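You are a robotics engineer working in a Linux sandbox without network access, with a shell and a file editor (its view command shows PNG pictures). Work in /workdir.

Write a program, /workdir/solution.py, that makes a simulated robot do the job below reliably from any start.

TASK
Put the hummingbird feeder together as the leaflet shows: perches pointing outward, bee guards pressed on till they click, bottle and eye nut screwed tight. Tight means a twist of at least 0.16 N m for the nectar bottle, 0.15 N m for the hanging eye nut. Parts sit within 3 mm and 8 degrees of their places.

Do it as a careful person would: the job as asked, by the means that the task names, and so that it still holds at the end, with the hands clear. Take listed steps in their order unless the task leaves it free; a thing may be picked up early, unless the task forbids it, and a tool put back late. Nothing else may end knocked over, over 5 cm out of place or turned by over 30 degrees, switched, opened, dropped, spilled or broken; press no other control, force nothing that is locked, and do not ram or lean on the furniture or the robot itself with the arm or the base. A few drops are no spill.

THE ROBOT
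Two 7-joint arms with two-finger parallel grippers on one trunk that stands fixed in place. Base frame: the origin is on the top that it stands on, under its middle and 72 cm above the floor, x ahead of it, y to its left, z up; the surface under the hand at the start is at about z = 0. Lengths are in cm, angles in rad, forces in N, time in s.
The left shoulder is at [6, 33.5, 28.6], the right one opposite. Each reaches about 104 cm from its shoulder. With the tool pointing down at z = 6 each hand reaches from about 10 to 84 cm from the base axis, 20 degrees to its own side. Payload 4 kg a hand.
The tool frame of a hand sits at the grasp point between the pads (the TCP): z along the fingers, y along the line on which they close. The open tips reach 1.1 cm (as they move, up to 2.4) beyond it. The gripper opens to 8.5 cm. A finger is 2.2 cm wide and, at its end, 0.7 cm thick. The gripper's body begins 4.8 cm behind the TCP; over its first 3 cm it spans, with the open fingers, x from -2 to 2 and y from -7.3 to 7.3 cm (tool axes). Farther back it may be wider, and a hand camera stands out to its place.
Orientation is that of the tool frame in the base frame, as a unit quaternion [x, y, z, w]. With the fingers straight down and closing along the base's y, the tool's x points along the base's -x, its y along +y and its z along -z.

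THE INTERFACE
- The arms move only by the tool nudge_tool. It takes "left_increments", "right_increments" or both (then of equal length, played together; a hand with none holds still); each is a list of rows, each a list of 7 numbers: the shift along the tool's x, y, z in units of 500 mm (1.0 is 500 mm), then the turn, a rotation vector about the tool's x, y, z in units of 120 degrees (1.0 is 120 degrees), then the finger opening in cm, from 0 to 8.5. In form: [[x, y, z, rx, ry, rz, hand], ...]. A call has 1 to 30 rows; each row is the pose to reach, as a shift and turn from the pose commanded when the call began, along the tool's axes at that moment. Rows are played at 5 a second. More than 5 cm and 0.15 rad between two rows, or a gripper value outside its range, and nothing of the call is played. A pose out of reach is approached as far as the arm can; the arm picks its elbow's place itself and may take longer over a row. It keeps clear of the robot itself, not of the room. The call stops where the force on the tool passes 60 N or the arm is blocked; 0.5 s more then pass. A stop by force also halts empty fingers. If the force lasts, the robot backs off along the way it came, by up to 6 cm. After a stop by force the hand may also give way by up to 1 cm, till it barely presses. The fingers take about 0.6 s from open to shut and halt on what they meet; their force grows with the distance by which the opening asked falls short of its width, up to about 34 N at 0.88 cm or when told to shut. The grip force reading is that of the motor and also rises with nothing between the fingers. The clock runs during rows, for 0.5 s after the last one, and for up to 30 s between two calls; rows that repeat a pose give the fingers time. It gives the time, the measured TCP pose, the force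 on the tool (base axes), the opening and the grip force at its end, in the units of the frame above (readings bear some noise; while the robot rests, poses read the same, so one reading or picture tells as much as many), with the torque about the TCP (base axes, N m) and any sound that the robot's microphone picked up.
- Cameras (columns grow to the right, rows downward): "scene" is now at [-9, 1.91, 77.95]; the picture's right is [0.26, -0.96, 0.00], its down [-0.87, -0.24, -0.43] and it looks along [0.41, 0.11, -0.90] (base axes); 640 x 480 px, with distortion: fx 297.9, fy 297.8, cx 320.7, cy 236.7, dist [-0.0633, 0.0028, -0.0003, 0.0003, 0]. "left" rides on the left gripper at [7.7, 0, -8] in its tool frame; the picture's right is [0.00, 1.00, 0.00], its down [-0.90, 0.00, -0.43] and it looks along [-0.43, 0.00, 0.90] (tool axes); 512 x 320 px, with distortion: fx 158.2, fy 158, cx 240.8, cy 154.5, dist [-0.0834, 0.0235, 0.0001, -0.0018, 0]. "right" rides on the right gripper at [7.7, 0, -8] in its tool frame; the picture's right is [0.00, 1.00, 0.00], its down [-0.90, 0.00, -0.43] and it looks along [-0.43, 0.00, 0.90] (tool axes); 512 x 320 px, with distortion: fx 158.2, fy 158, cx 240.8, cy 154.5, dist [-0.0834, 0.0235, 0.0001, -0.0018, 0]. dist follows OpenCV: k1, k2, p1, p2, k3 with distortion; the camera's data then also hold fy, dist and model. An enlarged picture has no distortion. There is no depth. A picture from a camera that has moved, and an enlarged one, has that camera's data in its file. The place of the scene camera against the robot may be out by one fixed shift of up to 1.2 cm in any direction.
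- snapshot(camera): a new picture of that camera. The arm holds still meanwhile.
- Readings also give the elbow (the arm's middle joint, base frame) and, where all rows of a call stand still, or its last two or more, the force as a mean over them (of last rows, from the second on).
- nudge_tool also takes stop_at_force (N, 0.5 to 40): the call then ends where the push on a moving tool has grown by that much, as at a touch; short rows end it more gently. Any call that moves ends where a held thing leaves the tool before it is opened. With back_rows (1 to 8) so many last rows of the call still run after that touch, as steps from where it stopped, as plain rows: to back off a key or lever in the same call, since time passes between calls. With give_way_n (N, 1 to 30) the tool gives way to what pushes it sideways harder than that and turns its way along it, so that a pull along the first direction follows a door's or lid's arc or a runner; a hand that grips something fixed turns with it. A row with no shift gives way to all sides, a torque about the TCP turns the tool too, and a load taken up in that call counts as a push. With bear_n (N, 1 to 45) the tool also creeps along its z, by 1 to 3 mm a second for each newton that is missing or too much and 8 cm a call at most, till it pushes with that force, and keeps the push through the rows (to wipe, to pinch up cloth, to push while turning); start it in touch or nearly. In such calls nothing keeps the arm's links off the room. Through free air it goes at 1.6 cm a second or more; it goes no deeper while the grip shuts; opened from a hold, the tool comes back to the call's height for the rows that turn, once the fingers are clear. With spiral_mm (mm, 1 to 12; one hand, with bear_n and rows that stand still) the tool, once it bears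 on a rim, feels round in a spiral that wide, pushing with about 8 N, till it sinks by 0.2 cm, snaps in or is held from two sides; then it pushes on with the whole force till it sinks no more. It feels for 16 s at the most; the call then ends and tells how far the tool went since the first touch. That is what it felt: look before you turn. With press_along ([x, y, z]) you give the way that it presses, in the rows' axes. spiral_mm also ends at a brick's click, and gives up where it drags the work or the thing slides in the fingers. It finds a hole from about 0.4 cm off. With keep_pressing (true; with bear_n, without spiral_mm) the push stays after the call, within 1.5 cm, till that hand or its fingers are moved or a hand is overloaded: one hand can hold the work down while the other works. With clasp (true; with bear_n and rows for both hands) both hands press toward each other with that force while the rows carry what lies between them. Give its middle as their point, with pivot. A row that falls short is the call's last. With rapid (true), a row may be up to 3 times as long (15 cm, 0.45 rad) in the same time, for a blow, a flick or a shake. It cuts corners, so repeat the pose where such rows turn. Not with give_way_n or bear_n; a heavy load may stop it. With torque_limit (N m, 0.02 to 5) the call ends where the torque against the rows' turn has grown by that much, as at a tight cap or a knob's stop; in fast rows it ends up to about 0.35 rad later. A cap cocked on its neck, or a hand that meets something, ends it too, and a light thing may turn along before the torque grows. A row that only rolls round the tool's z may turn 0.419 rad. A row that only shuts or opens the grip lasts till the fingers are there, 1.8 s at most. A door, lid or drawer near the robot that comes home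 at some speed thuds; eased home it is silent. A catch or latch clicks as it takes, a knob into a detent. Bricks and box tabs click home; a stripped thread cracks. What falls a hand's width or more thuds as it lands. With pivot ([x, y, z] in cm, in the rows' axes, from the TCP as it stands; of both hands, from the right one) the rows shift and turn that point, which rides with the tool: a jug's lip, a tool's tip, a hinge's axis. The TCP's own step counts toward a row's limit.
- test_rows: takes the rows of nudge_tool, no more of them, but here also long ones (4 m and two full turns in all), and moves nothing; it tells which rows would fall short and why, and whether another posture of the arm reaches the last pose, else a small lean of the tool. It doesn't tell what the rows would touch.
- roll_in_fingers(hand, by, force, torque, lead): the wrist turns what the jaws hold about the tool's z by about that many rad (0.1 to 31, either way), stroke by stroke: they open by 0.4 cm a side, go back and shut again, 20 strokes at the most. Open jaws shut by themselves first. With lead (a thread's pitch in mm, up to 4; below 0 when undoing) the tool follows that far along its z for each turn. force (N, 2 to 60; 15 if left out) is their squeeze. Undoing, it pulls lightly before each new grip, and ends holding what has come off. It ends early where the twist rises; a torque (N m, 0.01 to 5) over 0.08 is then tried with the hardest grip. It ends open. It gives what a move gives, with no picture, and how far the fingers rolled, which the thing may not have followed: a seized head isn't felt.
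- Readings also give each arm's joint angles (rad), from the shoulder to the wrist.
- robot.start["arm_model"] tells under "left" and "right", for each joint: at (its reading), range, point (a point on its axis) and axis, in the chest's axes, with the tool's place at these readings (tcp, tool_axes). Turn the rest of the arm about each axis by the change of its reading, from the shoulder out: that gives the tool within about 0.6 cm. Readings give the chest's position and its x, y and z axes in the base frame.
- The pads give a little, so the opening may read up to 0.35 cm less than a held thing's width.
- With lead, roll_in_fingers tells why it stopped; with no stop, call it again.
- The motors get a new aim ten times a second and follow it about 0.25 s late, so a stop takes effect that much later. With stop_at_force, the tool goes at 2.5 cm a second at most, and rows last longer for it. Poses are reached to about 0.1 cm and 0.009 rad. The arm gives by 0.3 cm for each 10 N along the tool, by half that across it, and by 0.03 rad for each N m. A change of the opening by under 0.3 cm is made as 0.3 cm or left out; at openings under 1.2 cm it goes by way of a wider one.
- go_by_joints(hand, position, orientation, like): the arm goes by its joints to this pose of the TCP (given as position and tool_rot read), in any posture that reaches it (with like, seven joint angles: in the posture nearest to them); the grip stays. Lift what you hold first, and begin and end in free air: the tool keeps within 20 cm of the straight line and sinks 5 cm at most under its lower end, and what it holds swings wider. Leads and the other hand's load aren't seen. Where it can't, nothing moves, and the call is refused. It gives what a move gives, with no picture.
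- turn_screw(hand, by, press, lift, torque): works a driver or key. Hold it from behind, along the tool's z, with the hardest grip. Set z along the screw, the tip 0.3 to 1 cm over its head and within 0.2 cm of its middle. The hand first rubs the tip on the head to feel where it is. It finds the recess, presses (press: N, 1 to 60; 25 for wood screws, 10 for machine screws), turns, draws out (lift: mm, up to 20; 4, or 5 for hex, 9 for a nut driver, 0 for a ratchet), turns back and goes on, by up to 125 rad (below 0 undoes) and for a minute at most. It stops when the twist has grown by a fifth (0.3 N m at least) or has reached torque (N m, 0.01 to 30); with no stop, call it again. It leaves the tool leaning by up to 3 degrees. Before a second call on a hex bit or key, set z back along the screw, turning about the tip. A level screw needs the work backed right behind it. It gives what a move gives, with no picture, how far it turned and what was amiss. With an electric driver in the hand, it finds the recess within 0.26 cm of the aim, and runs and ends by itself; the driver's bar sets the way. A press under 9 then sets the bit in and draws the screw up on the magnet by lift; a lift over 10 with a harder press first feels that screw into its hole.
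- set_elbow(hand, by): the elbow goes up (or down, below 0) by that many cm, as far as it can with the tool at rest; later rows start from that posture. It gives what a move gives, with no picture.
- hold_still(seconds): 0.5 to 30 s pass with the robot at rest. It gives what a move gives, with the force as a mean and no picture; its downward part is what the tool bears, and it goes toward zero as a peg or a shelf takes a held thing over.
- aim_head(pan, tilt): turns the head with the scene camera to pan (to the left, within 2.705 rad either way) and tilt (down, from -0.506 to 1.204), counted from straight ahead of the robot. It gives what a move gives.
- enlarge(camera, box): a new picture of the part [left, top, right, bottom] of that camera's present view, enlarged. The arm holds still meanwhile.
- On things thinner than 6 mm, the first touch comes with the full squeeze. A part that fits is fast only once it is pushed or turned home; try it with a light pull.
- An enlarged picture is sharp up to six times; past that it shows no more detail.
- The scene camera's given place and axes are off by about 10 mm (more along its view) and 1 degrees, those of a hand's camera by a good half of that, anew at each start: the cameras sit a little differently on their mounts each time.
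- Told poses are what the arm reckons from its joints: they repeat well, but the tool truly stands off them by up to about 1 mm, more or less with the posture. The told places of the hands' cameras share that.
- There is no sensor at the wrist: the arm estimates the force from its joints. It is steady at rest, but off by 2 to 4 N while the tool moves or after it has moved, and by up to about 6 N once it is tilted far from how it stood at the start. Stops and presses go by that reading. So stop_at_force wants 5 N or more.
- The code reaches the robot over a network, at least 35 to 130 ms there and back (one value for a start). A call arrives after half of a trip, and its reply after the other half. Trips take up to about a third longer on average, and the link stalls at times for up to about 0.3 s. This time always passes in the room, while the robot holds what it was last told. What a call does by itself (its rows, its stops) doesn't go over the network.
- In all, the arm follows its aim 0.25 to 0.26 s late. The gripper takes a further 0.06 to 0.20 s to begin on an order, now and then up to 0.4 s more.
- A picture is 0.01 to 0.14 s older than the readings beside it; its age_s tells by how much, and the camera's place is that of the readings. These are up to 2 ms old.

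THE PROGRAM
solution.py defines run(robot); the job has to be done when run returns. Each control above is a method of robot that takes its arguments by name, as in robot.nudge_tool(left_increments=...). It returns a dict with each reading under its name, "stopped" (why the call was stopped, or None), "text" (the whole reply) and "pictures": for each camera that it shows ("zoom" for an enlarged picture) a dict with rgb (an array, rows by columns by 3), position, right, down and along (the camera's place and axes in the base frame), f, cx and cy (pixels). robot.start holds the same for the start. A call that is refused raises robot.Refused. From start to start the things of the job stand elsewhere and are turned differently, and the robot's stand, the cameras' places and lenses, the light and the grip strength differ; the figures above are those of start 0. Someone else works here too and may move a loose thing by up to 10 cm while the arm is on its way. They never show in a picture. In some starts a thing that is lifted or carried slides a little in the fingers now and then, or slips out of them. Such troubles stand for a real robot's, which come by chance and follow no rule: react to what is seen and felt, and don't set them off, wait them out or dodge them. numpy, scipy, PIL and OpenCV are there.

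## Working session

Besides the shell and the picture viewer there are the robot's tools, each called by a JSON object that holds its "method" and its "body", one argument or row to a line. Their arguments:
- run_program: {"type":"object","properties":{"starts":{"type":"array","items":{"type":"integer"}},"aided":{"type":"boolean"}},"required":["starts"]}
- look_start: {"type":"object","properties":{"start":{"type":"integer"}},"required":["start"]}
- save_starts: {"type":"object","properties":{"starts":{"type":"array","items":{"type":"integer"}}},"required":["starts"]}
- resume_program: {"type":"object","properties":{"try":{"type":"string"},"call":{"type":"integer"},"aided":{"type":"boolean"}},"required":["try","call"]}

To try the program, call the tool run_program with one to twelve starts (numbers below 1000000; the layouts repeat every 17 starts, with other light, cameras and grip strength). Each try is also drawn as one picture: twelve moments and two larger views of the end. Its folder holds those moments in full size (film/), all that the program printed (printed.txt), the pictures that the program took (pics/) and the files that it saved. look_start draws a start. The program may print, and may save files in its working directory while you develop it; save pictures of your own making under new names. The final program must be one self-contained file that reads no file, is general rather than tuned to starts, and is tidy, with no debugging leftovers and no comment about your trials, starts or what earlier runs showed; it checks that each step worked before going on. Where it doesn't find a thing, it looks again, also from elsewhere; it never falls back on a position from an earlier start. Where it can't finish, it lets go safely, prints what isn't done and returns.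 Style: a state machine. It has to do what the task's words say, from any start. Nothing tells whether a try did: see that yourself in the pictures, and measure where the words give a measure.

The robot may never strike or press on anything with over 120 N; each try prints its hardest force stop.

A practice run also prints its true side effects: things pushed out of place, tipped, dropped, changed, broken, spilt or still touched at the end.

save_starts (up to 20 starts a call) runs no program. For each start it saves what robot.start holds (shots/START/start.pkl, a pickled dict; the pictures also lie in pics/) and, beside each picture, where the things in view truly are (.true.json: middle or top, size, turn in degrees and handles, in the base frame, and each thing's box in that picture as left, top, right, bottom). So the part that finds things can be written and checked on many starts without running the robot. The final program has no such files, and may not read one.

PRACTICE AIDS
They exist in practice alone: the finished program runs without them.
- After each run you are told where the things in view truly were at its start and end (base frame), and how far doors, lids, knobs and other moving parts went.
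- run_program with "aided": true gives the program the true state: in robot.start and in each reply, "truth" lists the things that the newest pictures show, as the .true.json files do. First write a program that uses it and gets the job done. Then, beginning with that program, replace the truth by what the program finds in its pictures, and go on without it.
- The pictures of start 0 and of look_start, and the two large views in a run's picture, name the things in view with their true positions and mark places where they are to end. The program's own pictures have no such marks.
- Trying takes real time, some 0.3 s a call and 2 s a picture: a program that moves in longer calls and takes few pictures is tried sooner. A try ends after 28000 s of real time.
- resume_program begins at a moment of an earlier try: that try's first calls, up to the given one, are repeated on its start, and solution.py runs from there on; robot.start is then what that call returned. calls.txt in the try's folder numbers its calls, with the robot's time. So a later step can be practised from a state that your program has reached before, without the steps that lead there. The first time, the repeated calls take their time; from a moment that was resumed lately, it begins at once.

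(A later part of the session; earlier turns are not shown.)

{"method": "run_program", "body": {
  "starts": [51,52,53,54,55,56,57,58,59,60,61,62]
}}

```text
start 51: the program ran to its end; ended at 1883 s after 961 calls; force stops 0; side effects: none; picture: runs/015_start51/film.png
truly, at the start (base frame, cm): feeder basin middle [28.5, 16.4, 2.0], turned -90.0 degrees; basin cover middle [40.5, 36.0, 0.7], turned 55.0 degrees; feeder flower middle [22.9, -20.4, 0.5], turned 104.0 degrees; feeder perch middle [27.3, 65.2, 0.7], turned -171.0 degrees; feeder flower middle [28.4, -3.7, 0.5], turned 117.0 degrees; feeder perch middle [25.6, 31.6, 1.2], turned 154.0 degrees; feeder flower middle [27.9, 2.9, 0.5], turned -122.0 degrees; feeder perch middle [40.7, 50.5, 0.7], turned -23.0 degrees; feeder flower middle [18.6, -12.7, 0.5], turned -122.0 degrees; feeder perch middle [31.9, 40.6, 0.7], turned -117.0 degrees; feeder flower middle [48.1, -24.6, 0.5], turned 75.0 degrees; feeder perch middle [14.0, 32.9, 0.7], turned 151.0 degrees; ant moat middle [43.2, 9.5, 1.1], turned 62.0 degrees; bee guard middle [13.0, 20.1, 0.8], turned -147.0 degrees; bee guard middle [7.2, -12.5, 0.8], turned 1.0 degrees; bee guard middle [15.5, 12.9, 0.8], turned 177.0 degrees
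truly, at the end (base frame, cm): feeder basin middle [31.0, 17.2, 2.0], turned -114.0 degrees; basin cover middle [31.3, 17.8, 2.7], turned 30.0 degrees; feeder flower middle [26.7, 18.4, 2.9], turned 44.0 degrees; feeder perch middle [27.2, 8.9, 1.8], turned -114.0 degrees; feeder flower middle [29.4, 13.6, 2.9], turned 46.0 degrees; feeder perch middle [29.3, 27.3, 1.8], turned 102.0 degrees; feeder flower middle [34.5, 14.6, 2.9], turned -171.0 degrees; feeder perch middle [38.5, 11.3, 1.8], turned -42.0 degrees; feeder flower middle [35.2, 20.3, 2.9], turned 120.0 degrees; feeder perch middle [39.7, 22.6, 1.8], turned 30.0 degrees; feeder flower middle [30.4, 22.5, 2.9], turned 50.0 degrees; feeder perch middle [21.6, 18.8, 1.8], turned 174.0 degrees; ant moat middle [31.2, 17.8, 16.3], turned 169.0 degrees; bee guard middle [30.3, 22.4, 4.2], turned -168.0 degrees; bee guard middle [34.7, 14.6, 4.2], turned -42.0 degrees; bee guard middle [29.3, 13.5, 4.2], turned 156.0 degrees
Trouble: the feeder is not to be found
Trouble: the grip on the eye nut is not as planned
Trouble: the feeder is not to be found
LIMIT

start 52: the program ran to its end; ended at 1701 s after 947 calls; force stops 0; side effects: none; picture: runs/015_start52/film.png
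truly, at the start (base frame, cm): feeder basin middle [29.0, 16.6, 2.0], turned -89.0 degrees; basin cover middle [38.5, 36.4, 0.7], turned 161.0 degrees; feeder flower middle [20.8, -36.3, 0.5], turned -106.0 degrees; feeder perch middle [32.9, 50.7, 0.7], turned 99.0 degrees; feeder flower middle [10.9, -13.3, 0.5], turned -49.0 degrees; feeder perch middle [14.2, 32.2, 0.7], turned 147.0 degrees; feeder flower middle [58.3, 0.6, 0.5], turned 148.0 degrees; feeder perch middle [47.9, 27.0, 0.7], turned 21.0 degrees; feeder flower middle [43.4, -26.2, 0.5], turned -180.0 degrees; feeder perch middle [36.9, 28.7, 0.9], turned -69.0 degrees; feeder flower middle [17.1, -21.7, 0.5], turned -30.0 degrees; feeder perch middle [29.3, 37.4, 0.7], turned 77.0 degrees; ant moat middle [45.1, 5.5, 1.1], turned 88.0 degrees; bee guard middle [8.3, 3.7, 0.8], turned 172.0 degrees; bee guard middle [34.4, -4.0, 0.8], turned 62.0 degrees; bee guard middle [28.7, -20.3, 0.8], turned -73.0 degrees
truly, at the end (base frame, cm): feeder basin middle [29.5, 18.5, 2.0], turned -88.0 degrees; basin cover middle [29.5, 19.2, 2.7], turned 128.0 degrees; feeder flower middle [32.0, 23.0, 2.9], turned -134.0 degrees; feeder perch middle [23.5, 26.8, 1.8], turned 128.0 degrees; feeder flower middle [34.1, 17.7, 2.9], turned -72.0 degrees; feeder perch middle [20.4, 15.8, 1.8], turned -160.0 degrees; feeder flower middle [26.5, 23.0, 2.9], turned 146.0 degrees; feeder perch middle [38.9, 16.4, 1.8], turned -16.0 degrees; feeder flower middle [24.9, 17.5, 2.9], turned -141.0 degrees; feeder perch middle [29.8, 9.4, 1.8], turned -88.0 degrees; feeder flower middle [29.8, 14.5, 2.9], turned 1.0 degrees; feeder perch middle [35.0, 27.2, 1.8], turned 56.0 degrees; ant moat middle [45.1, 5.5,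 1.1], turned 88.0 degrees; bee guard middle [26.6, 22.9, 4.2], turned 153.0 degrees; bee guard middle [25.1, 17.5, 4.2], turned 49.0 degrees; bee guard middle [32.2, 23.0, 4.2], turned -78.0 degrees
Trouble: the left arm finds no way to its goal
Trouble: the left arm finds no way to its goal
Trouble: the bottle could not be screwed tight
Trouble: the bottle could not be screwed tight
Trouble: the bottle could not be screwed tight
Trouble: the bottle could not be screwed tight
Trouble: the bottle could not be screwed tight
Trouble: the bottle could not be screwed tight
Trouble: the bottle could not be screwed tight
Trouble: the bottle could not be screwed tight
Trouble: the bottle could not be screwed tight
Trouble: the bottle could not be screwed tight
Not done: bottle, ant moat, eye nut

start 53: the program ran to its end; ended at 1818 s after 993 calls; force stops 0; side effects: none; picture: runs/015_start53/film.png
truly, at the start (base frame, cm): feeder basin middle [36.6, 19.7, 2.0], turned -82.0 degrees; basin cover middle [36.2, 49.1, 0.7], turned 73.0 degrees; feeder flower middle [16.6, 25.8, 0.5], turned -23.0 degrees; feeder perch middle [39.9, 54.1, 0.8], turned -142.0 degrees; feeder flower middle [42.7, -10.3, 0.5], turned 84.0 degrees; feeder perch middle [13.1, 17.6, 0.7], turned -169.0 degrees; feeder flower middle [18.1, 0.4, 0.5], turned 148.0 degrees; feeder perch middle [32.1, 44.0, 1.1], turned -46.0 degrees; feeder flower middle [48.4, -16.8, 0.5], turned 31.0 degrees; feeder perch middle [30.5, 37.2, 0.7], turned 79.0 degrees; feeder flower middle [24.2, -22.9, 0.5], turned 149.0 degrees; feeder perch middle [19.7, 67.5, 0.7], turned 8.0 degrees; ant moat middle [16.2, -20.1, 1.1], turned 7.0 degrees; bee guard middle [12.9, 4.8, 0.8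], turned 82.0 degrees; bee guard middle [24.2, 0.4, 0.8], turned 9.0 degrees; bee guard middle [38.8, 7.7, 0.8], turned 37.0 degrees
truly, at the end (base frame, cm): feeder basin middle [35.8, 19.5, 2.0], turned -84.0 degrees; basin cover middle [35.8, 20.1, 2.7], turned 60.0 degrees; feeder flower middle [31.6, 18.2, 2.9], turned 10.0 degrees; feeder perch middle [26.8, 16.1, 1.8], turned -156.0 degrees; feeder flower middle [40.3, 19.2, 2.9], turned 79.0 degrees; feeder perch middle [29.2, 27.3, 1.8], turned 132.0 degrees; feeder flower middle [32.4, 23.6, 2.9], turned 153.0 degrees; feeder perch middle [45.2, 18.0, 1.8], turned -12.0 degrees; feeder flower middle [38.2, 24.1, 2.9], turned 8.0 degrees; feeder perch middle [40.5, 28.5, 1.8], turned 60.0 degrees; feeder flower middle [36.1, 15.4, 2.9], turned 151.0 degrees; feeder perch middle [36.7, 10.4, 1.8], turned -84.0 degrees; ant moat middle [35.7, 20.0, 16.3], turned -8.0 degrees; bee guard middle [32.6, 23.6, 4.2], turned 88.0 degrees; bee guard middle [36.2, 15.4, 4.2], turned 6.0 degrees; bee guard middle [40.3, 19.1, 4.2], turned 32.0 degrees
Trouble: the grip on the cover is not as planned
Trouble: the left arm was stopped on its way: stopped (left hand): the held thing left the tool; th

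start 54: the program ran to its end; ended at 1811 s after 993 calls; force stops 0; side effects: none; picture: runs/015_start54/film.png
truly, at the start (base frame, cm): feeder basin middle [53.3, 3.3, 2.0], turned 175.0 degrees; basin cover middle [78.6, 1.6, 0.7], turned 88.0 degrees; feeder flower middle [35.7, 9.7, 0.5], turned -117.0 degrees; feeder perch middle [80.7, 26.3, 0.7], turned 111.0 degrees; feeder flower middle [15.8, 10.6, 0.5], turned 60.0 degrees; feeder perch middle [77.2, 17.0, 1.3], turned -34.0 degrees; feeder flower middle [1.7, 25.8, 0.5], turned -179.0 degrees; feeder perch middle [102.4, 20.8, 0.7], turned 38.0 degrees; feeder flower middle [33.0, 22.3, 0.5], turned 29.0 degrees; feeder perch middle [74.0, 6.3, 0.8], turned -40.0 degrees; feeder flower middle [39.0, 1.8, 0.5], turned 95.0 degrees; feeder perch middle [89.0, 25.2, 1.8], turned 23.0 degrees; ant moat middle [14.3, 23.0, 1.1], turned 8.0 degrees; bee guard middle [67.0, 1.9, 0.8], turned -145.0 degrees; bee guard middle [35.6, -5.6, 0.8], turned -140.0 degrees; bee guard middle [51.6, -16.4, 0.8], turned -119.0 degrees
truly, at the end (base frame, cm): feeder basin middle [52.0, 1.7, 2.0], turned 169.0 degrees; basin cover middle [52.7, 1.6, 2.7], turned 98.0 degrees; feeder flower middle [56.8, 3.5, 2.9], turned -100.0 degrees; feeder perch middle [51.4, 11.3, 1.8], turned 97.0 degrees; feeder flower middle [56.0, -1.6, 2.9], turned 44.0 degrees; feeder perch middle [59.3, -5.5, 1.8], turned -47.0 degrees; feeder flower middle [51.8, 6.3, 2.9], turned -174.0 degrees; feeder perch middle [61.4, 5.8, 1.8], turned 25.0 degrees; feeder flower middle [48.1, 2.6, 2.9], turned 43.0 degrees; feeder perch middle [48.0, -6.9, 1.8], turned -119.0 degrees; feeder flower middle [50.3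, -2.3, 2.9], turned 116.0 degrees; feeder perch middle [43.0, 3.4, 1.8], turned 169.0 degrees; ant moat middle [52.6, 1.6, 16.3], turned 1.0 degrees; bee guard middle [56.8, 3.6, 4.2], turned -154.0 degrees; bee guard middle [48.0, 2.5, 4.2], turned -146.0 degrees; bee guard middle [52.0, 6.3, 4.2], turned -127.0 degrees

start 55: the program ran to its end; ended at 2252 s after 1033 calls; force stops 0; side effects: none; picture: runs/015_start55/film.png
truly, at the start (base frame, cm): feeder basin middle [53.3, -5.6, 2.0], turned 11.0 degrees; basin cover middle [85.9, -6.9, 0.7], turned 85.0 degrees; feeder flower middle [40.8, 17.4, 0.5], turned 4.0 degrees; feeder perch middle [80.9, 16.8, 1.1], turned 15.0 degrees; feeder flower middle [46.8, 10.5, 0.5], turned -44.0 degrees; feeder perch middle [83.7, -1.0, 0.8], turned -112.0 degrees; feeder flower middle [24.7, 29.6, 0.5], turned 171.0 degrees; feeder perch middle [48.9, 21.0, 0.7], turned 65.0 degrees; feeder flower middle [33.9, 6.7, 0.5], turned 3.0 degrees; feeder perch middle [83.3, 20.9, 0.7], turned -19.0 degrees; feeder flower middle [17.0, 22.5, 0.5], turned -117.0 degrees; feeder perch middle [99.2, 7.5, 0.7], turned 11.0 degrees; ant moat middle [26.0, 19.5, 1.1], turned 17.0 degrees; bee guard middle [16.5, -9.0, 0.8], turned -145.0 degrees; bee guard middle [3.7, 13.6, 0.8], turned -48.0 degrees; bee guard middle [54.1, 11.8, 0.8], turned 98.0 degrees
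truly, at the end (base frame, cm): feeder basin middle [53.1, -6.0, 2.0], turned 11.0 degrees; basin cover middle [52.4, -6.1, 2.7], turned 83.0 degrees; feeder flower middle [49.3, -9.4, 2.9], turned 26.0 degrees; feeder perch middle [35.1, 6.0, 0.7], turned -134.0 degrees; feeder flower middle [54.8, -10.4, 2.9], turned -43.0 degrees; feeder perch middle [43.7, -2.0, 1.8], turned 155.0 degrees; feeder flower middle [53.0, -1.4, 2.9], turned 100.0 degrees; feeder perch middle [53.7, 3.5, 1.8], turned 83.0 degrees; feeder flower middle [48.4, -4.1, 2.9], turned 27.0 degrees; feeder perch middle [62.0, -4.4, 1.8], turned 11.0 degrees; feeder flower middle [56.9, -5.4, 2.9], turned -115.0 degrees; feeder perch middle [45.8, -13.2, 1.8], turned -133.0 degrees; ant moat middle [26.0, 19.5, 1.1], turned 17.0 degrees; bee guard middle [53.1, -1.5, 4.2], turned -143.0 degrees; bee guard middle [49.2, -9.6, 4.2], turned -44.0 degrees; bee guard middle [57.1, -5.3, 4.2], turned 101.0 degrees
Trouble: the grip on the flower is not as planned
LIMIT

start 56: the program ran to its end; ended at 1897 s after 1020 calls; force stops 0; side effects: none; picture: runs/015_start56/film.png
truly, at the start (base frame, cm): feeder basin middle [29.8, -26.9, 2.0], turned -100.0 degrees; basin cover middle [41.6, 5.3, 0.7], turned -96.0 degrees; feeder perch middle [10.3, -7.4, 0.7], turned 178.0 degrees; feeder flower middle [44.3, -19.1, 0.5], turned -35.0 degrees; feeder perch middle [32.9, -7.5, 0.7], turned 159.0 degrees; feeder flower middle [16.0, -20.7, 0.5], turned 6.0 degrees; feeder perch middle [29.8, -1.4, 0.7], turned -53.0 degrees; feeder flower middle [20.3, -66.3, 0.5], turned 39.0 degrees; feeder perch middle [12.0, -12.1, 0.7], turned 117.0 degrees; feeder flower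 middle [22.2, -54.0, 0.5], turned -44.0 degrees; feeder perch middle [11.5, 12.9, 0.7], turned -143.0 degrees; ant moat middle [37.4, -69.3, 1.1], turned -91.0 degrees; bee guard middle [27.7, -42.2, 0.8], turned -112.0 degrees; bee guard middle [36.5, -40.1, 0.8], turned -114.0 degrees; bee guard middle [22.3, -44.0, 0.8], turned -144.0 degrees; bee guard middle [24.1, -48.1, 0.8], turned -111.0 degrees
truly, at the end (base frame, cm): feeder basin middle [30.7, -27.4, 2.0], turned -122.0 degrees; basin cover middle [31.0, -26.9, 2.7], turned 22.0 degrees; feeder flower middle [26.6, -25.6, 2.9], turned 39.0 degrees; feeder perch middle [25.8, -35.1, 1.8], turned -122.0 degrees; feeder flower middle [35.5, -25.2, 2.9], turned -31.0 degrees; feeder perch middle [21.6, -24.5, 1.8], turned 166.0 degrees; feeder flower middle [34.1, -30.6, 2.9], turned -31.0 degrees; feeder perch middle [40.0, -23.3, 1.8], turned 22.0 degrees; feeder flower middle [30.8, -22.3, 2.9], turned -31.0 degrees; feeder perch middle [30.3, -17.2, 1.8], turned 94.0 degrees; feeder flower middle [28.6, -30.8, 2.9], turned 38.0 degrees; ant moat middle [31.0, -26.9, 16.3], turned -80.0 degrees; bee guard middle [30.7, -22.2, 4.2], turned -131.0 degrees; bee guard middle [34.0, -30.5, 4.2], turned -140.0 degrees; bee guard middle [28.5, -30.9, 4.2], turned -166.0 degrees; bee guard middle [35.3, -25.1, 4.2], turned -114.0 degrees
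Trouble: the grip on the flower is not as planned
Trouble: the grip on the bee guard is not as planned
Trouble: the eye nut slipped out of the fingers

start 57: the program ran to its end; ended at 1312 s after 652 calls; force stops 0; side effects: none; picture: runs/015_start57/film.png
truly, at the start (base frame, cm): feeder basin middle [28.4, 18.5, 2.0], turned -91.0 degrees; basin cover middle [37.7, 55.6, 0.7], turned 90.0 degrees; feeder flower middle [23.2, -24.0, 0.5], turned -67.0 degrees; feeder perch middle [29.3, 37.4, 1.1], turned 71.0 degrees; feeder flower middle [14.5, 26.5, 0.5], turned -160.0 degrees; feeder perch middle [17.3, 14.9, 0.7], turned -23.0 degrees; feeder flower middle [36.3, 1.7, 0.5], turned -164.0 degrees; feeder perch middle [13.4, 62.7, 0.7], turned 129.0 degrees; feeder flower middle [28.4, -34.0, 0.5], turned 162.0 degrees; feeder perch middle [36.9, 40.0, 0.7], turned 123.0 degrees; feeder flower middle [48.8, -14.2, 0.5], turned -73.0 degrees; feeder perch middle [21.2, 51.0, 1.6], turned -40.0 degrees; ant moat middle [42.4, 18.4, 1.1], turned -145.0 degrees; bee guard middle [30.9, 29.5, 0.8], turned 167.0 degrees; bee guard middle [31.8, 6.7, 0.8], turned 170.0 degrees; bee guard middle [16.6, -19.7, 0.8], turned -48.0 degrees
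truly, at the end (base frame, cm): feeder basin middle [29.0, 18.0, 2.0], turned -93.0 degrees; basin cover middle [29.0, 18.7, 2.7], turned 123.0 degrees; feeder flower middle [32.1, 22.1, 2.9], turned -75.0 degrees; feeder perch middle [29.3, 37.4, 1.1], turned 71.0 degrees; feeder flower middle [33.3, 16.8, 2.9], turned -145.0 degrees; feeder perch middle [17.3, 14.9, 0.7], turned -23.0 degrees; feeder flower middle [28.7, 13.9, 2.9], turned -147.0 degrees; feeder flower middle [67.1, -3.3, 0.5], turned -78.0 degrees; feeder perch middle [36.9, 40.0, 0.7], turned 123.0 degrees; feeder flower middle [26.6, 22.6, 2.9], turned -3.0 degrees; feeder perch middle [21.2, 51.0, 1.6], turned -40.0 degrees; ant moat middle [42.4, 18.4, 1.1], turned -145.0 degrees; bee guard middle [30.9, 29.5, 0.8], turned 167.0 degrees; bee guard middle [31.8, 6.7, 0.8], turned 170.0 degrees; bee guard middle [16.6, -19.7, 0.8], turned -48.0 degrees; bee guard middle [21.8, -3.9, 0.8], turned -163.0 degrees
Trouble: the left arm was stopped on its way: stopped (left hand): the held thing left the tool; th
Trouble: the right arm was stopped on its way: stopped in row 19 (right hand): the held thing left 
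Not done: flower, bee guard, bee guard, bee guard, bee guard, bee guard, perch, perch, perch, perch, perch, bottle, ant moat, eye nut

start 58: the program ran to its end; ended at 1185 s after 550 calls; force stops 0; side effects: none; picture: runs/015_start58/film.png
truly, at the start (base frame, cm): feeder basin middle [34.9, 21.5, 2.0], turned 143.0 degrees; basin cover middle [59.1, 30.3, 0.7], turned 78.0 degrees; feeder flower middle [28.6, 37.4, 0.5], turned -81.0 degrees; feeder perch middle [52.8, 60.0, 0.7], turned -157.0 degrees; feeder flower middle [14.1, 7.1, 0.5], turned -19.0 degrees; feeder perch middle [35.2, 48.2, 0.7], turned 125.0 degrees; feeder flower middle [34.3, -3.1, 0.5], turned -173.0 degrees; feeder perch middle [59.7, 45.7, 0.7], turned -93.0 degrees; feeder flower middle [24.5, 29.5, 0.5], turned -54.0 degrees; feeder perch middle [66.7, 30.0, 0.9], turned -36.0 degrees; feeder perch middle [57.4, 30.8, 1.5], turned 47.0 degrees; ant moat middle [0.1, 22.2, 1.1], turned 179.0 degrees; bee guard middle [10.5, 22.0, 0.8], turned -137.0 degrees; bee guard middle [46.4, 15.2, 0.8], turned 166.0 degrees; bee guard middle [2.8, 10.8, 0.8], turned 28.0 degrees; bee guard middle [4.3, -6.6, 0.8], turned -63.0 degrees
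truly, at the end (base frame, cm): feeder basin middle [35.1, 22.3, 2.0], turned 143.0 degrees; basin cover middle [35.6, 21.9, 2.7], turned 71.0 degrees; feeder flower middle [37.1, 17.4, 2.9], turned -65.0 degrees; feeder perch middle [52.8, 60.0, 0.7], turned -157.0 degrees; feeder flower middle [31.9, 24.6, 2.9], turned -55.0 degrees; feeder perch middle [35.2, 48.2, 0.7], turned 125.0 degrees; feeder flower middle [40.1, 21.9, 2.9], turned 161.0 degrees; feeder perch middle [59.7, 45.7, 0.7], turned -93.0 degrees; feeder flower middle [32.0, 19.3, 2.9], turned 19.0 degrees; feeder perch middle [41.0, -15.0, 0.7], turned -46.0 degrees; feeder flower middle [36.9, 17.3, 3.8], turned -126.0 degrees; feeder perch middle [29.1, -21.0, 0.7], turned 45.0 degrees; ant moat middle [0.1, 22.2, 1.1], turned 179.0 degrees; bee guard middle [10.5, 22.0, 0.8], turned -137.0 degrees; bee guard middle [46.4, 15.2, 0.8], turned 166.0 degrees; bee guard middle [2.8, 10.8, 0.8], turned 28.0 degrees
Trouble: no camera gets a view of [-16.   2.   0.]
Trouble: the left arm finds no way to its goal
Trouble: no camera gets a view of [-15.   2.   1.]
Trouble: no camera gets a view of [-15.   2.   1.]
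Trouble: no camera gets a view of [-15.   2.   1.]
Trouble: no camera gets a view of [-15.   2.   1.]
Trouble: no camera gets a view of [-15.   2.   1.]
Trouble: no camera gets a view of [-15.   2.   1.]
Trouble: no camera gets a view of [-15.   2.   1.]
Trouble: no camera gets a view of [-15.   2.   1.]
Trouble: the flower does not go onto its seat
Trouble: the flower does not go onto its seat
Not done: flower, flower, bee guard, bee guard, bee guard, bee guard, bee guard, perch, perch, perch, perch, perch, bottle, ant moat, eye nut

start 59: the program ran to its end; ended at 1692 s after 880 calls; force stops 0; side effects: none; picture: runs/015_start59/film.png
truly, at the start (base frame, cm): feeder basin middle [51.4, 6.5, 2.0], turned 180.0 degrees; basin cover middle [92.9, -1.4, 0.7], turned 5.0 degrees; feeder flower middle [37.1, 7.4, 0.5], turned 39.0 degrees; feeder perch middle [66.3, 4.9, 0.7], turned 150.0 degrees; feeder flower middle [51.6, 24.0, 0.5], turned 61.0 degrees; feeder perch middle [66.1, 25.4, 0.7], turned -51.0 degrees; feeder flower middle [45.5, 28.2, 0.5], turned -93.0 degrees; feeder perch middle [61.3, -7.0, 0.7], turned 59.0 degrees; feeder flower middle [32.0, -16.6, 0.5], turned -118.0 degrees; feeder perch middle [77.3, -1.2, 0.7], turned -122.0 degrees; feeder flower middle [13.1, 12.5, 0.5], turned 156.0 degrees; feeder perch middle [102.2, 14.3, 0.7], turned 76.0 degrees; ant moat middle [28.3, 1.2, 1.1], turned -45.0 degrees; bee guard middle [64.9, 15.6, 0.8], turned 104.0 degrees; bee guard middle [30.5, -6.1, 0.8], turned 23.0 degrees; bee guard middle [34.7, -3.0, 0.8], turned -55.0 degrees
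truly, at the end (base frame, cm): feeder basin middle [52.1, 6.2, 2.0], turned 179.0 degrees; basin cover middle [52.7, 6.2, 2.7], turned 35.0 degrees; feeder flower middle [56.6, 9.0, 2.9], turned 53.0 degrees; feeder perch middle [66.3, 4.9, 0.7], turned 150.0 degrees; feeder flower middle [48.1, 6.4, 2.9], turned 52.0 degrees; feeder perch middle [66.1, 25.4, 0.7], turned -51.0 degrees; feeder flower middle [56.2, 3.3, 2.9], turned -162.0 degrees; feeder perch middle [61.3, -7.0, 0.7], turned 59.0 degrees; feeder flower middle [51.3, 10.5, 2.9], turned -91.0 degrees; feeder perch middle [77.3, -1.2, 0.7], turned -122.0 degrees; feeder flower middle [51.0, 1.9, 2.9], turned 124.0 degrees; feeder perch middle [102.2, 14.3, 0.7], turned 76.0 degrees; ant moat middle [28.3, 1.2, 1.1], turned -45.0 degrees; bee guard middle [51.3, 10.7, 4.2], turned 107.0 degrees; bee guard middle [51.1, 1.8, 4.2], turned 28.0 degrees; bee guard middle [60.3, 9.2, 0.8], turned 12.0 degrees
Trouble: the cover slipped out of the fingers
Not done: bee guard, perch, perch, perch, perch, perch, bottle, ant moat, eye nut

start 60: the program ran to its end; ended at 2437 s after 1097 calls; force stops 0; side effects: none; picture: runs/015_start60/film.png
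truly, at the start (base frame, cm): feeder basin middle [51.6, 4.7, 2.0], turned -10.0 degrees; basin cover middle [71.6, -3.1, 0.7], turned 101.0 degrees; feeder flower middle [15.5, 11.9, 0.5], turned -56.0 degrees; feeder perch middle [77.0, 16.4, 0.7], turned -153.0 degrees; feeder flower middle [5.6, 18.1, 0.5], turned 106.0 degrees; feeder perch middle [44.7, 23.9, 0.7], turned 149.0 degrees; feeder flower middle [20.7, -18.6, 0.5], turned -47.0 degrees; feeder perch middle [86.9, 1.4, 0.7], turned 126.0 degrees; feeder flower middle [32.7, 4.0, 0.5], turned -83.0 degrees; feeder perch middle [87.9, 23.5, 1.9], turned -168.0 degrees; feeder flower middle [37.3, 12.2, 0.5], turned 73.0 degrees; feeder perch middle [103.8, 14.8, 0.7], turned 50.0 degrees; ant moat middle [38.4, 23.8, 1.1], turned -109.0 degrees; bee guard middle [28.1, -1.9, 0.8], turned -95.0 degrees; bee guard middle [49.1, -11.4, 0.8], turned -99.0 degrees; bee guard middle [28.0, 12.3, 0.8], turned 74.0 degrees
truly, at the end (base frame, cm): feeder basin middle [50.8, 3.0, 2.0], turned -11.0 degrees; basin cover middle [50.1, 3.0, 2.7], turned 133.0 degrees; feeder flower middle [47.0, 6.3, 2.9], turned -64.0 degrees; feeder perch middle [77.0, 16.4, 0.7], turned -153.0 degrees; feeder flower middle [50.5, -1.6, 2.9], turned 151.0 degrees; feeder perch middle [43.5, 10.2, 1.8], turned 133.0 degrees; feeder flower middle [54.8, 2.0, 2.9], turned -72.0 degrees; feeder perch middle [54.9, 11.6, 1.8], turned 61.0 degrees; feeder flower middle [52.5, 7.0, 2.9], turned -68.0 degrees; feeder perch middle [87.9, 23.5, 1.9], turned -168.0 degrees; feeder flower middle [46.0, 1.2, 2.9], turned 79.0 degrees; feeder perch middle [103.8, 14.8, 0.7], turned 50.0 degrees; ant moat middle [38.4, 23.8, 1.1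], turned -109.0 degrees; bee guard middle [46.9, 6.5, 4.2], turned -91.0 degrees; bee guard middle [54.7, 2.2, 4.2], turned -102.0 degrees; bee guard middle [45.9, 1.1, 4.2], turned 70.0 degrees
Trouble: the flower does not go onto its seat
Not done: perch, perch, perch, bottle, ant moat, eye nut

start 61: the program ran to its end; ended at 1979 s after 1028 calls; force stops 0; side effects: none; picture: runs/015_start61/film.png
truly, at the start (base frame, cm): feeder basin middle [29.4, -24.9, 2.0], turned 2.0 degrees; basin cover middle [39.7, 10.2, 0.7], turned 126.0 degrees; feeder flower middle [11.9, -15.7, 0.5], turned 163.0 degrees; feeder perch middle [31.3, -10.8, 0.7], turned 172.0 degrees; feeder flower middle [44.4, -36.5, 0.5], turned 3.0 degrees; feeder perch middle [22.9, 29.8, 0.7], turned 48.0 degrees; feeder flower middle [11.7, -42.1, 0.5], turned 91.0 degrees; feeder perch middle [27.6, 23.0, 0.7], turned -143.0 degrees; feeder flower middle [51.4, -37.5, 0.5], turned 37.0 degrees; feeder perch middle [14.3, -8.8, 0.7], turned -59.0 degrees; feeder flower middle [46.2, -56.8, 0.5], turned 93.0 degrees; feeder perch middle [41.3, -5.8, 0.7], turned -132.0 degrees; ant moat middle [9.3, -54.3, 1.1], turned -119.0 degrees; bee guard middle [36.8, -67.7, 0.8], turned 59.0 degrees; bee guard middle [13.1, -66.7, 0.8], turned 46.0 degrees; bee guard middle [30.1, -64.5, 0.8], turned -113.0 degrees
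truly, at the end (base frame, cm): feeder basin middle [31.0, -24.3, 2.0], turned -11.0 degrees; basin cover middle [30.4, -24.3, 2.7], turned 133.0 degrees; feeder flower middle [34.8, -25.0, 2.9], turned 154.0 degrees; feeder perch middle [23.8, -17.1, 1.8], turned 133.0 degrees; feeder flower middle [32.8, -20.1, 2.9], turned 8.0 degrees; feeder perch middle [35.1, -15.7, 1.8], turned 61.0 degrees; feeder flower middle [26.3, -26.2, 2.9], turned 7.0 degrees; feeder perch middle [31.6, -33.9, 1.8], turned -83.0 degrees; feeder flower middle [27.4, -20.7, 2.9], turned 7.0 degrees; feeder perch middle [40.0, -26.1, 1.8], turned -11.0 degrees; feeder flower middle [30.8, -28.8, 2.9], turned 150.0 degrees; feeder perch middle [21.6, -28.3, 1.8], turned -155.0 degrees; ant moat middle [30.4, -24.2, 16.3], turned -126.0 degrees; bee guard middle [27.2, -20.8, 4.2], turned -2.0 degrees; bee guard middle [26.2, -26.2, 4.2], turned 115.0 degrees; bee guard middle [31.0, -28.9, 4.2], turned -173.0 degrees
Trouble: the grip on the flower is not as planned
Trouble: the grip on the flower is not as planned
Trouble: the right arm was stopped on its way: stopped (right hand): the held thing left the tool;

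start 62: the program ran to its end; ended at 1898 s after 995 calls; force stops 0; side effects: none; picture: runs/015_start62/film.png
truly, at the start (base frame, cm): feeder basin middle [40.7, -7.2, 2.0], turned -88.0 degrees; basin cover middle [51.7, 13.0, 0.7], turned -93.0 degrees; feeder flower middle [26.7, 18.2, 0.5], turned -77.0 degrees; feeder perch middle [98.3, 30.4, 0.7], turned 50.0 degrees; feeder flower middle [24.9, -10.8, 0.5], turned 4.0 degrees; feeder perch middle [93.7, 4.0, 0.7], turned 178.0 degrees; feeder flower middle [6.9, 8.9, 0.5], turned -159.0 degrees; feeder perch middle [78.3, 20.0, 1.8], turned 100.0 degrees; feeder flower middle [43.5, 30.6, 0.5], turned 131.0 degrees; feeder perch middle [81.4, 4.3, 0.7], turned 145.0 degrees; feeder flower middle [10.5, 22.8, 0.5], turned 152.0 degrees; feeder perch middle [67.5, -2.0, 0.7], turned 98.0 degrees; ant moat middle [10.0, -6.6, 1.1], turned 144.0 degrees; bee guard middle [58.8, -4.2, 0.8], turned 69.0 degrees; bee guard middle [28.6, 2.8, 0.8], turned 122.0 degrees; bee guard middle [38.0, 10.1, 0.8], turned -118.0 degrees
truly, at the end (base frame, cm): feeder basin middle [40.2, -6.3, 2.0], turned -90.0 degrees; basin cover middle [40.3, -5.7, 2.7], turned -89.0 degrees; feeder flower middle [37.5, -2.0, 2.9], turned -70.0 degrees; feeder perch middle [49.5, -8.6, 1.8], turned -18.0 degrees; feeder flower middle [43.1, -1.8, 2.9], turned 0.0 degrees; feeder perch middle [40.2, -15.4, 1.8], turned -90.0 degrees; feeder flower middle [35.6, -7.2, 2.9], turned -142.0 degrees; feeder perch middle [45.9, 2.2, 1.8], turned 54.0 degrees; feeder flower middle [40.1, -10.2, 2.9], turned 144.0 degrees; feeder perch middle [31.0, -8.7, 1.8], turned -162.0 degrees; feeder flower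 middle [44.5, -7.2, 2.9], turned -145.0 degrees; feeder perch middle [34.5, 2.2, 1.8], turned 126.0 degrees; ant moat middle [40.2, -5.7, 16.3], turned 154.0 degrees; bee guard middle [43.0, -1.9, 4.2], turned 51.0 degrees; bee guard middle [44.7, -7.1, 4.2], turned 117.0 degrees; bee guard middle [35.8, -7.2, 4.2], turned -120.0 degrees
```

```bash
cd /workdir && for s in 51 52 53 54 55 56 57 58 59 60 61 62; do echo "== $s: $(grep '^\[' runs/015_start$s/log.txt | tail -1)"; done
```

```text
== 51: [199] #959 t=1883 cpu=424 w=4852 end 
== 52: [208] #936 t=1701 cpu=328 w=4301 end 
== 53: [231] #992 t=1818 cpu=336 w=4444 end 
== 54: [208] #992 t=1811 cpu=343 w=4544 end 
== 55: [272] #1032 t=2252 cpu=931 w=4804 end 
== 56: [250] #1019 t=1897 cpu=391 w=4424 end 
== 57: [254] #651 t=1312 cpu=374 w=2439 end 
== 58: [177] #549 t=1185 cpu=648 w=2982 end 
== 59: [308] #880 t=1692 cpu=429 w=3201 end 
== 60: [366] #1097 t=2437 cpu=669 w=4659 end 
== 61: [235] #1025 t=1978 cpu=372 w=4733 end 
== 62: [216] #989 t=1898 cpu=307 w=4775 end 
```

View /workdir/runs/015_start54/film.png

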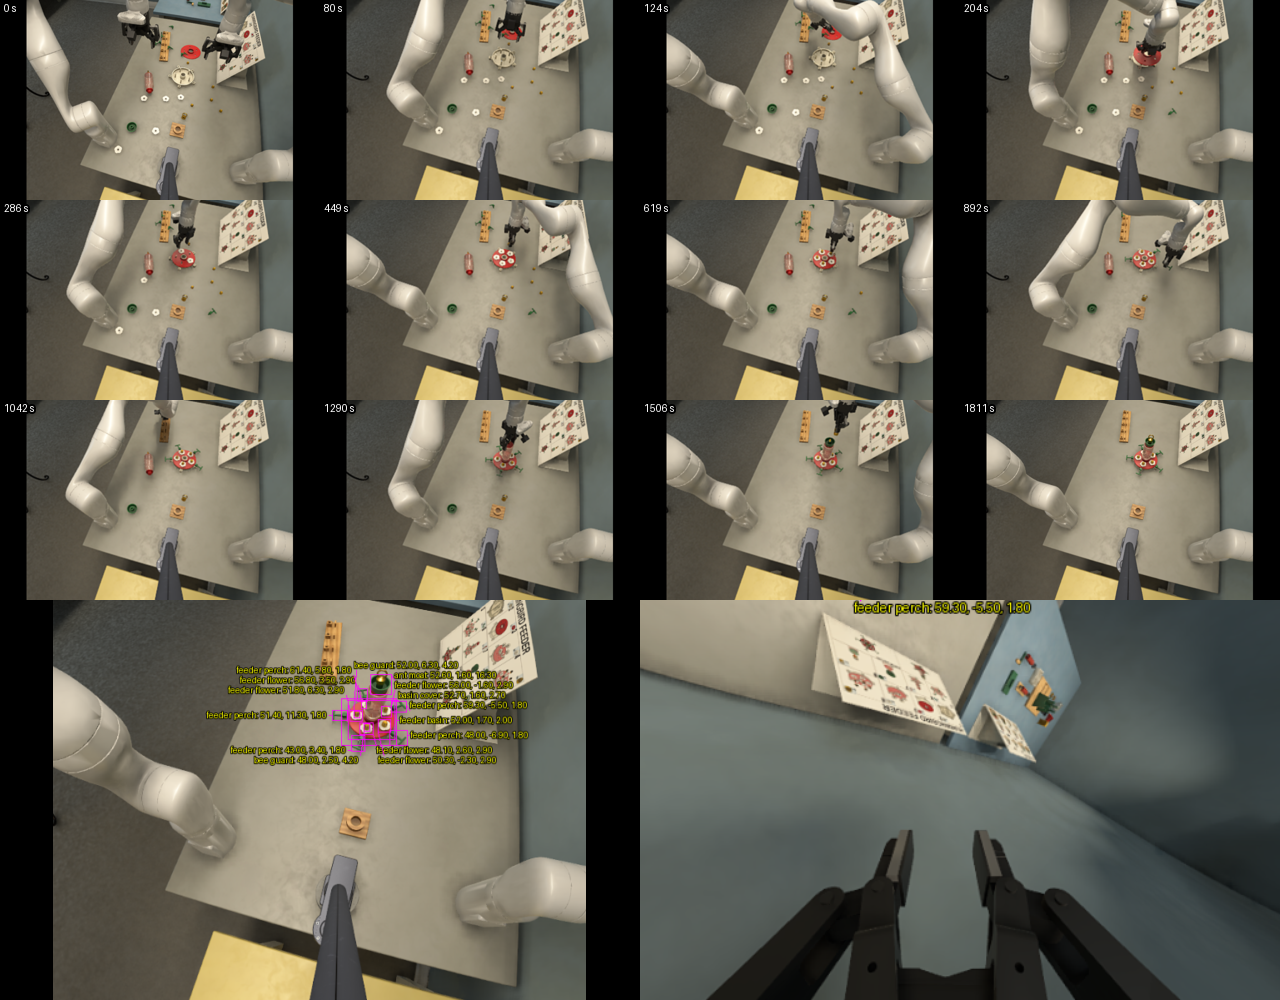

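```bash
cd /workdir && cat lg.py; cat off.py; cat vm.py; grep -v 'None$' runs/015_start54/log.txt | grep -v 'track_feeder True' | awk '/bottle/{f=1} f' | cut -c1-150 | head -150
```

```text
"""lg.py RUN from to : calls"""
import sys,pickle,glob,numpy as np
np.set_printoptions(precision=2,suppress=True,linewidth=200)
L=pickle.load(open(glob.glob(f'runs/{sys.argv[1]}*')[0]+'/log.pkl','rb'))[0]
for n,name,k,r in L:
    if int(sys.argv[2])<=n<=int(sys.argv[3]) and name!='enlarge':
        h=k.get('hand') or ('left' if 'left_increments' in k else 'right' if 'right_increments' in k else None)
        if isinstance(r,str): print(n,name,'REFUSED',h,np.array(k.get('position',0)),np.array(k.get('like',0))); continue
        if h is None: continue
        g=lambda x:np.array(r[f'{h}_{x}'])
        print(n,name[:5],h,f't {r["time"]}','p',g('position'),'q',g('joint angles'),'F',g('contact_force'),'w',g('grip_width'),g('grasp_force'),(k[h+'_increments'][-1][6],len(k[h+'_increments'])) if h+'_increments' in k else '',(r['stopped'] or '')[:30])
"""Offline access to dev runs: exec(open('off.py').read())"""
from dev import *
exec(compile(source()+open('/workdir/tmp/devtail.py').read(),'/workdir/tmp/_sol.py','exec'),globals()); open('/workdir/tmp/_sol.py','w').write(source()+open('/workdir/tmp/devtail.py').read()); draw.g=globals()
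D.out=sys.stdout; D.draw=False
class Run:
    def __init__(s,name):
        s.dir=glob.glob(f'/workdir/runs/{name}*')[0]; s.log,s.cps=pickle.load(open(s.dir+'/log.pkl','rb'))
        s.calls={n:(nm,k,r) for n,nm,k,r in s.log if not isinstance(r,str)}
        s.files=sorted(glob.glob(s.dir+'/pics/*zoom.png')); s.shots=[n for n,(nm,k,r) in s.calls.items() if nm=='enlarge']
    def job(s,n):
        return loads([c for c in s.cps if c[0]<n][-1][2])
    def cp(s,k): return loads(s.cps[k][2])
    def reading(s,n):
        d={}
        for m in range(max(n-4,min(s.calls)),n+1): d.update(s.calls[m][2])
        return d
    def view(s,n,job=None):
        job=job or s.job(n); nm,k,r=s.calls[n]; p=dict(r['pictures']['zoom']); f=s.files[s.shots.index(n)]
        assert abs(json.load(open(f[:-4]+'.json'))['f']-p['f'])<1,'index'
        p['rgb']=cv2.imread(f)[:,:,::-1]; job.body.reading.update(s.reading(n))
        arm=job.body.arms[HANDS.index(k['camera'])]; job.body.enlarge=lambda *a:p
        return arm.photograph(np.zeros(3),1),arm
"""vm.py RUN cols scale n... : montage of overlays (n) or raw pictures (rN)"""
import sys,glob,cv2
from mont import mont
r=glob.glob(f'runs/{sys.argv[1]}*')[0]; ims=[]
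for n in sys.argv[4:]:
    im=cv2.imread(f'{r}/pics/{int(n[1:]):03d}_zoom.png' if n[0]=='r' else f'{r}/v{int(n):04d}.jpg')
    if im is None: print('no',n); continue
    if im.shape[1]>700: im=cv2.resize(im,None,fx=.45,fy=.45,interpolation=cv2.INTER_AREA)
    ims.append(im)
mont(ims,'tmp/a.png',int(sys.argv[2]),float(sys.argv[3]))
[173] #684 t=1198 cpu=242 w=2589 look bottle [36.26 19.5   2.52] tilt 88 s 0.55
[174] #687 t=1204 cpu=243 w=2599 make_plan bottle [36.09 19.78  2.66] tilt 89 s 0.55
   transfer left seat 0 0 4.44 lean 49>40 w 5.55 open 7.3 7.3 to [51.99  2.04  1.96] tilt 0
[175] #687 t=1204 cpu=248 w=2605 pick 
   691 track True [-0.09 -0.17 -0.12  0.42 -0.93  0.48] z -0.09 s 0.62
[176] #695 t=1227 cpu=248 w=2634 carry 
   699 measure_load True [ 0.04  0.01 -0.05  0.4   1.28  0.03] s 0.59 w 5.59 y 0.01
[177] #700 t=1234 cpu=251 w=2653 insert 
   703 measure_load True [ 0.04  0.02 -0.09 -0.35  0.86 -0.05] s 0.76 w 5.59 y -0.00
    local [-0.   -0.03  0.05] 0.68 0.80
   705 nudge_tool stopped in row 11 (left hand): the force on the tool changed by as much as was asked; the commanded pose now l 
    gauge -0.22
    release at [-0.01 -0.09  0.76]
[178] #710 t=1251 cpu=252 w=2684 verify 
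   713 seated True [-0.26 -0.19  0.02 -0.31  0.67 -0.  ] s 0.60 seen 0.98
[179] #713 t=1252 cpu=254 w=2692 screw 
     723 stroke 1.64/1.65 turned 1.6 z 2.82 tcp [52.    1.92 15.7 ] q7 1.34 idle 0.13 w 5.6 False
     730 stroke 3.15/3.15 turned 4.8 z 2.64 tcp [51.78  1.91 15.51] q7 1.71 idle -0.04 w 5.6 False
     737 stroke 3.13/3.14 turned 7.9 z 2.46 tcp [51.87  1.9  15.32] q7 1.88 idle -0.02 w 5.5 False
   743 nudge_tool stopped in row 3 (left hand): the torque grew by the amount asked; the commanded pose is now the measured one 
     747 twist 0.06
     749 stroke 3.15/3.15 turned 11.1 z 2.28 tcp [51.9   1.94 15.09] q7 1.89 idle -0.23 w 5.5 False
     756 stroke 3.14/3.14 turned 14.2 z 2.10 tcp [52.    2.   14.96] q7 1.92 idle -0.01 w 5.5 False
     763 stroke 3.14/3.15 turned 17.4 z 1.92 tcp [52.1   2.   14.75] q7 1.93 idle -0.03 w 5.5 False
   771 nudge_tool stopped in row 4 (left hand): the torque grew by the amount asked; the commanded pose is now the measured one 
     775 twist 0.32
     776 stroke 1.42/3.15 turned 18.8 z 1.84 tcp [52.22  1.99 14.71] q7 0.47 idle -0.02 w 5.5 True
[180] #780 t=1380 cpu=259 w=3116 tick 
[181] #780 t=1380 cpu=259 w=3116 choose 
[182] #780 t=1380 cpu=259 w=3116 look ant moat [14.49 22.85 -0.03] tilt 0 s 0.67
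[183] #786 t=1393 cpu=260 w=3133 make_plan ant moat [14.44 22.8   0.05] tilt 0 s 0.68
   transfer right seat 0 0 3.45 lean 0>0 w 5.3 open 7.1 7.1 to [52.25  1.91 15.22] tilt 0
[184] #786 t=1393 cpu=264 w=3140 pick 
   790 track True [ 0.01 -0.   -0.03 -0.08 -0.19 -0.43] z 0.01 s 0.63
[185] #794 t=1407 cpu=264 w=3158 carry 
   797 measure_load True [-0.08 -0.12  0.05  0.17  0.17  0.  ] s 0.59 w 5.33 y -0.08
[186] #798 t=1412 cpu=268 w=3172 insert 
   801 measure_load True [-0.03 -0.    0.03  0.12 -0.21  0.02] s 0.59 w 5.33 y -0.09
    local [ 0.14 -0.06 -0.  ] 0.95 0.00
   803 nudge_tool stopped in row 9 (right hand): the force on the tool changed by as much as was asked; the commanded pose now l 
   804 nudge_tool stopped in row 5 (right hand): it sank and bears again, or is held from two sides; the commanded pose is now t {'the right tool went
    spiral [ 0.13 -0.08  3.14] -> [ 0.19  0.05 -0.05]
    release at [ 0.2   0.05 -0.05]
[187] #807 t=1429 cpu=269 w=3223 verify 
   810 seated True [ 0.01 -0.   -0.01  0.14  0.07 -0.  ] s 0.65 seen 0.89
[188] #810 t=1430 cpu=272 w=3233 tick 
[189] #810 t=1430 cpu=272 w=3233 choose 
[190] #810 t=1430 cpu=272 w=3233 look eye nut [26.22 -2.31  1.51] tilt 110 s 0.62
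[191] #817 t=1446 cpu=277 w=3261 make_plan eye nut [26.24 -2.34  1.53] tilt 110 s 0.72
   transfer right aside 0 0 1.09 lean 60>50 w 2.87 open 4.7 4.7 to [35. 15.  0.] tilt 0
[192] #817 t=1446 cpu=280 w=3266 pick 
   822 track True [ 0.01 -0.01 -0.09 -0.59 -0.98  0.3 ] z -0.03 s 0.84
[193] #826 t=1467 cpu=280 w=3296 carry 
   830 measure_load True [-0.02 -0.03  0.12 -1.5  -1.    1.47] s 0.75 w 2.89 y -0.09
[194] #830 t=1476 cpu=281 w=3315 set_down 
[195] #834 t=1482 cpu=282 w=3325 choose 
[196] #834 t=1482 cpu=282 w=3325 look eye nut [35.   15.03  0.  ] tilt 0 s 0.75
[197] #838 t=1487 cpu=283 w=3337 make_plan eye nut [34.96 14.98 -0.  ] tilt 0 s 0.80
   transfer right seat 0 0 0.94 lean 0>0 w 0.47 open 2.3 2.3 to [52.61  1.58 17.29] tilt 0
[198] #838 t=1487 cpu=284 w=3338 pick 
   842 track True [ 0.02 -0.01  0.01 -0.35 -0.04  0.15] z 0.00 s 0.88
[199] #846 t=1500 cpu=285 w=3356 carry 
   850 measure_load True [ 0.07 -0.1   0.01 -0.01 -0.32  0.71] s 0.86 w 0.47 y -0.10
[200] #851 t=1507 cpu=288 w=3379 insert 
   855 measure_load True [ 0.04  0.   -0.01 -0.11  0.95  0.28] s 0.82 w 0.47 y -0.10
    local [-0.05 -0.02  0.01] 0.65 0.00
    thread True 4.50 [ 0.04 -0.3   0.78] [22.09, 22.09, 22.04, 22.0, 22.0]
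    release at [ 0.04 -0.3   0.78]
[201] #863 t=1531 cpu=290 w=3489 verify 
   866 seated True [-0.01  0.01  0.03  0.65 -0.82  2.07] s 0.84 seen 1.00
[202] #866 t=1532 cpu=292 w=3498 screw 
     876 stroke 1.65/1.65 turned 6.1 z 18.17 tcp [52.76  1.38 22.18] q7 -1.42 idle -0.03 w 0.5 False
     883 stroke 3.14/3.14 turned 9.3 z 18.08 tcp [52.71  1.32 22.03] q7 -1.70 idle -0.12 w 0.5 False
     890 stroke 3.14/3.14 turned 12.4 z 17.99 tcp [52.71  1.28 21.99] q7 -1.74 idle -0.08 w 0.5 False
     897 stroke 3.14/3.14 turned 15.6 z 17.90 tcp [52.73  1.3  21.93] q7 -1.79 idle -0.03 w 0.5 False
     904 stroke 3.14/3.14 turned 18.7 z 17.81 tcp [52.68  1.34 21.83] q7 -1.82 idle 0.05 w 0.5 False
     911 stroke 3.14/3.14 turned 21.9 z 17.72 tcp [52.74  1.32 21.78] q7 -1.80 idle -0.04 w 0.5 False
     918 stroke 3.14/3.14 turned 25.0 z 17.63 tcp [52.67  1.4  21.73] q7 -1.83 idle -0.02 w 0.5 False
     925 stroke 3.14/3.14 turned 28.1 z 17.59 tcp [52.65  1.4  21.63] q7 -1.81 idle -0.11 w 0.5 False
     932 stroke 3.15/3.14 turned 31.3 z 17.50 tcp [52.63  1.49 21.55] q7 -1.83 idle -0.10 w 0.5 False
     939 stroke 3.13/3.14 turned 34.4 z 17.41 tcp [52.6   1.49 21.53] q7 -1.81 idle 0.03 w 0.5 False
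     947 stroke 3.15/3.15 turned 37.6 z 17.32 tcp [52.59  1.51 21.48] q7 -1.84 idle 0.00 w 0.5 False
   953 nudge_tool stopped in row 6 (right hand): the torque grew by the amount asked; the commanded pose is now the measured one 
     957 twist 0.30
     958 stroke 0.55/3.14 turned 38.1 z 17.30 tcp [52.66  1.55 21.36] q7 0.49 idle -0.12 w 0.5 True
[203] #962 t=1733 cpu=299 w=4388 tick 
[204] #962 t=1733 cpu=299 w=4388 choose 
[205] #962 t=1733 cpu=299 w=4388 inspect 
   965 seated True [ 0.03 -0.04 -0.01 -0.39  0.24  0.22] s 0.70 seen 1.00
   966 seated True [ 0.01 -0.09 -0.   -2.87  0.38  0.12] s 0.68 seen 1.00
   967 seated True [ 0.01 -0.02 -0.01 -0.08  0.01 -0.51] s 0.70 seen 1.00
   968 seated False [0. 0. 0. 0. 0. 0.] s 0.00 seen 0.00
   969 seated False [ 0.  0. -0.  0.  0.  0.] s 0.00 seen 0.00
   970 seated True [-0.01 -0.06  0.12  3.23  3.5  -0.04] s 0.76 seen 0.88
   971 seated True [ 0.06  0.03  0.   -0.49 -0.62 -0.15] s 0.88 seen 1.00
   972 seated True [ 0.01 -0.02  0.1   3.25 -2.3  -0.04] s 0.80 seen 0.69
   973 seated True [ 0.05 -0.05  0.1  -1.94  3.8   0.09] s 0.83 seen 1.00
   974 seated True [ 0.01  0.01  0.09 -0.74 -3.85 -0.28] s 0.75 seen 1.00
   978 track_feeder False [0. 0. 0. 0. 0. 0.] s [0.53 0.32]
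   979 track_feeder False [0. 0. 0. 0. 0. 0.] s [0.37 0.3 ]
   979 track_feeder False [0. 0. 0. 0. 0. 0.] s [0.41 0.29]
   979 find_feeder False [ 0. -0. -0.  0. -0.  0.]
   981 track_feeder False [0. 0. 0. 0. 0. 0.] s [0.56 0.35]
   981 track_feeder False [0. 0. 0. 0. 0. 0.] s [0.56 0.35]
   981 find_feeder False [-0.  0.  0.  0.  0. -0.]
   983 track_feeder False [0. 0. 0. 0. 0. 0.] s [0.5  0.35]
   983 track_feeder False [0. 0. 0. 0. 0. 0.] s [0.51 0.29]
   983 find_feeder False [ 0. -0.  0. -0. -0.  0.]
   985 track_feeder False [0. 0. 0. 0. 0. 0.] s [0.46 0.36]
   985 track_feeder False [0. 0. 0. 0. 0. 0.] s [0.48 0.3 ]
   985 find_feeder False [-0.  0. -0.  0.  0. -0.]
   989 find_feeder True [-0.04 -0.02 -0.01 -0.14  0.05 -0.02]
   990 seated True [ 0.03  0.13  0.    4.82  1.12 -0.8 ] s 0.69 seen 1.00
   991 seated True [ 0.05 -0.01 -0.   -0.88  0.19  0.85] s 0.69 seen 1.00
[206] #991 t=1804 cpu=342 w=4540 choose 
[207] #991 t=1804 cpu=342 w=4540 finish 
[208] #992 t=1811 cpu=343 w=4544 end 
```

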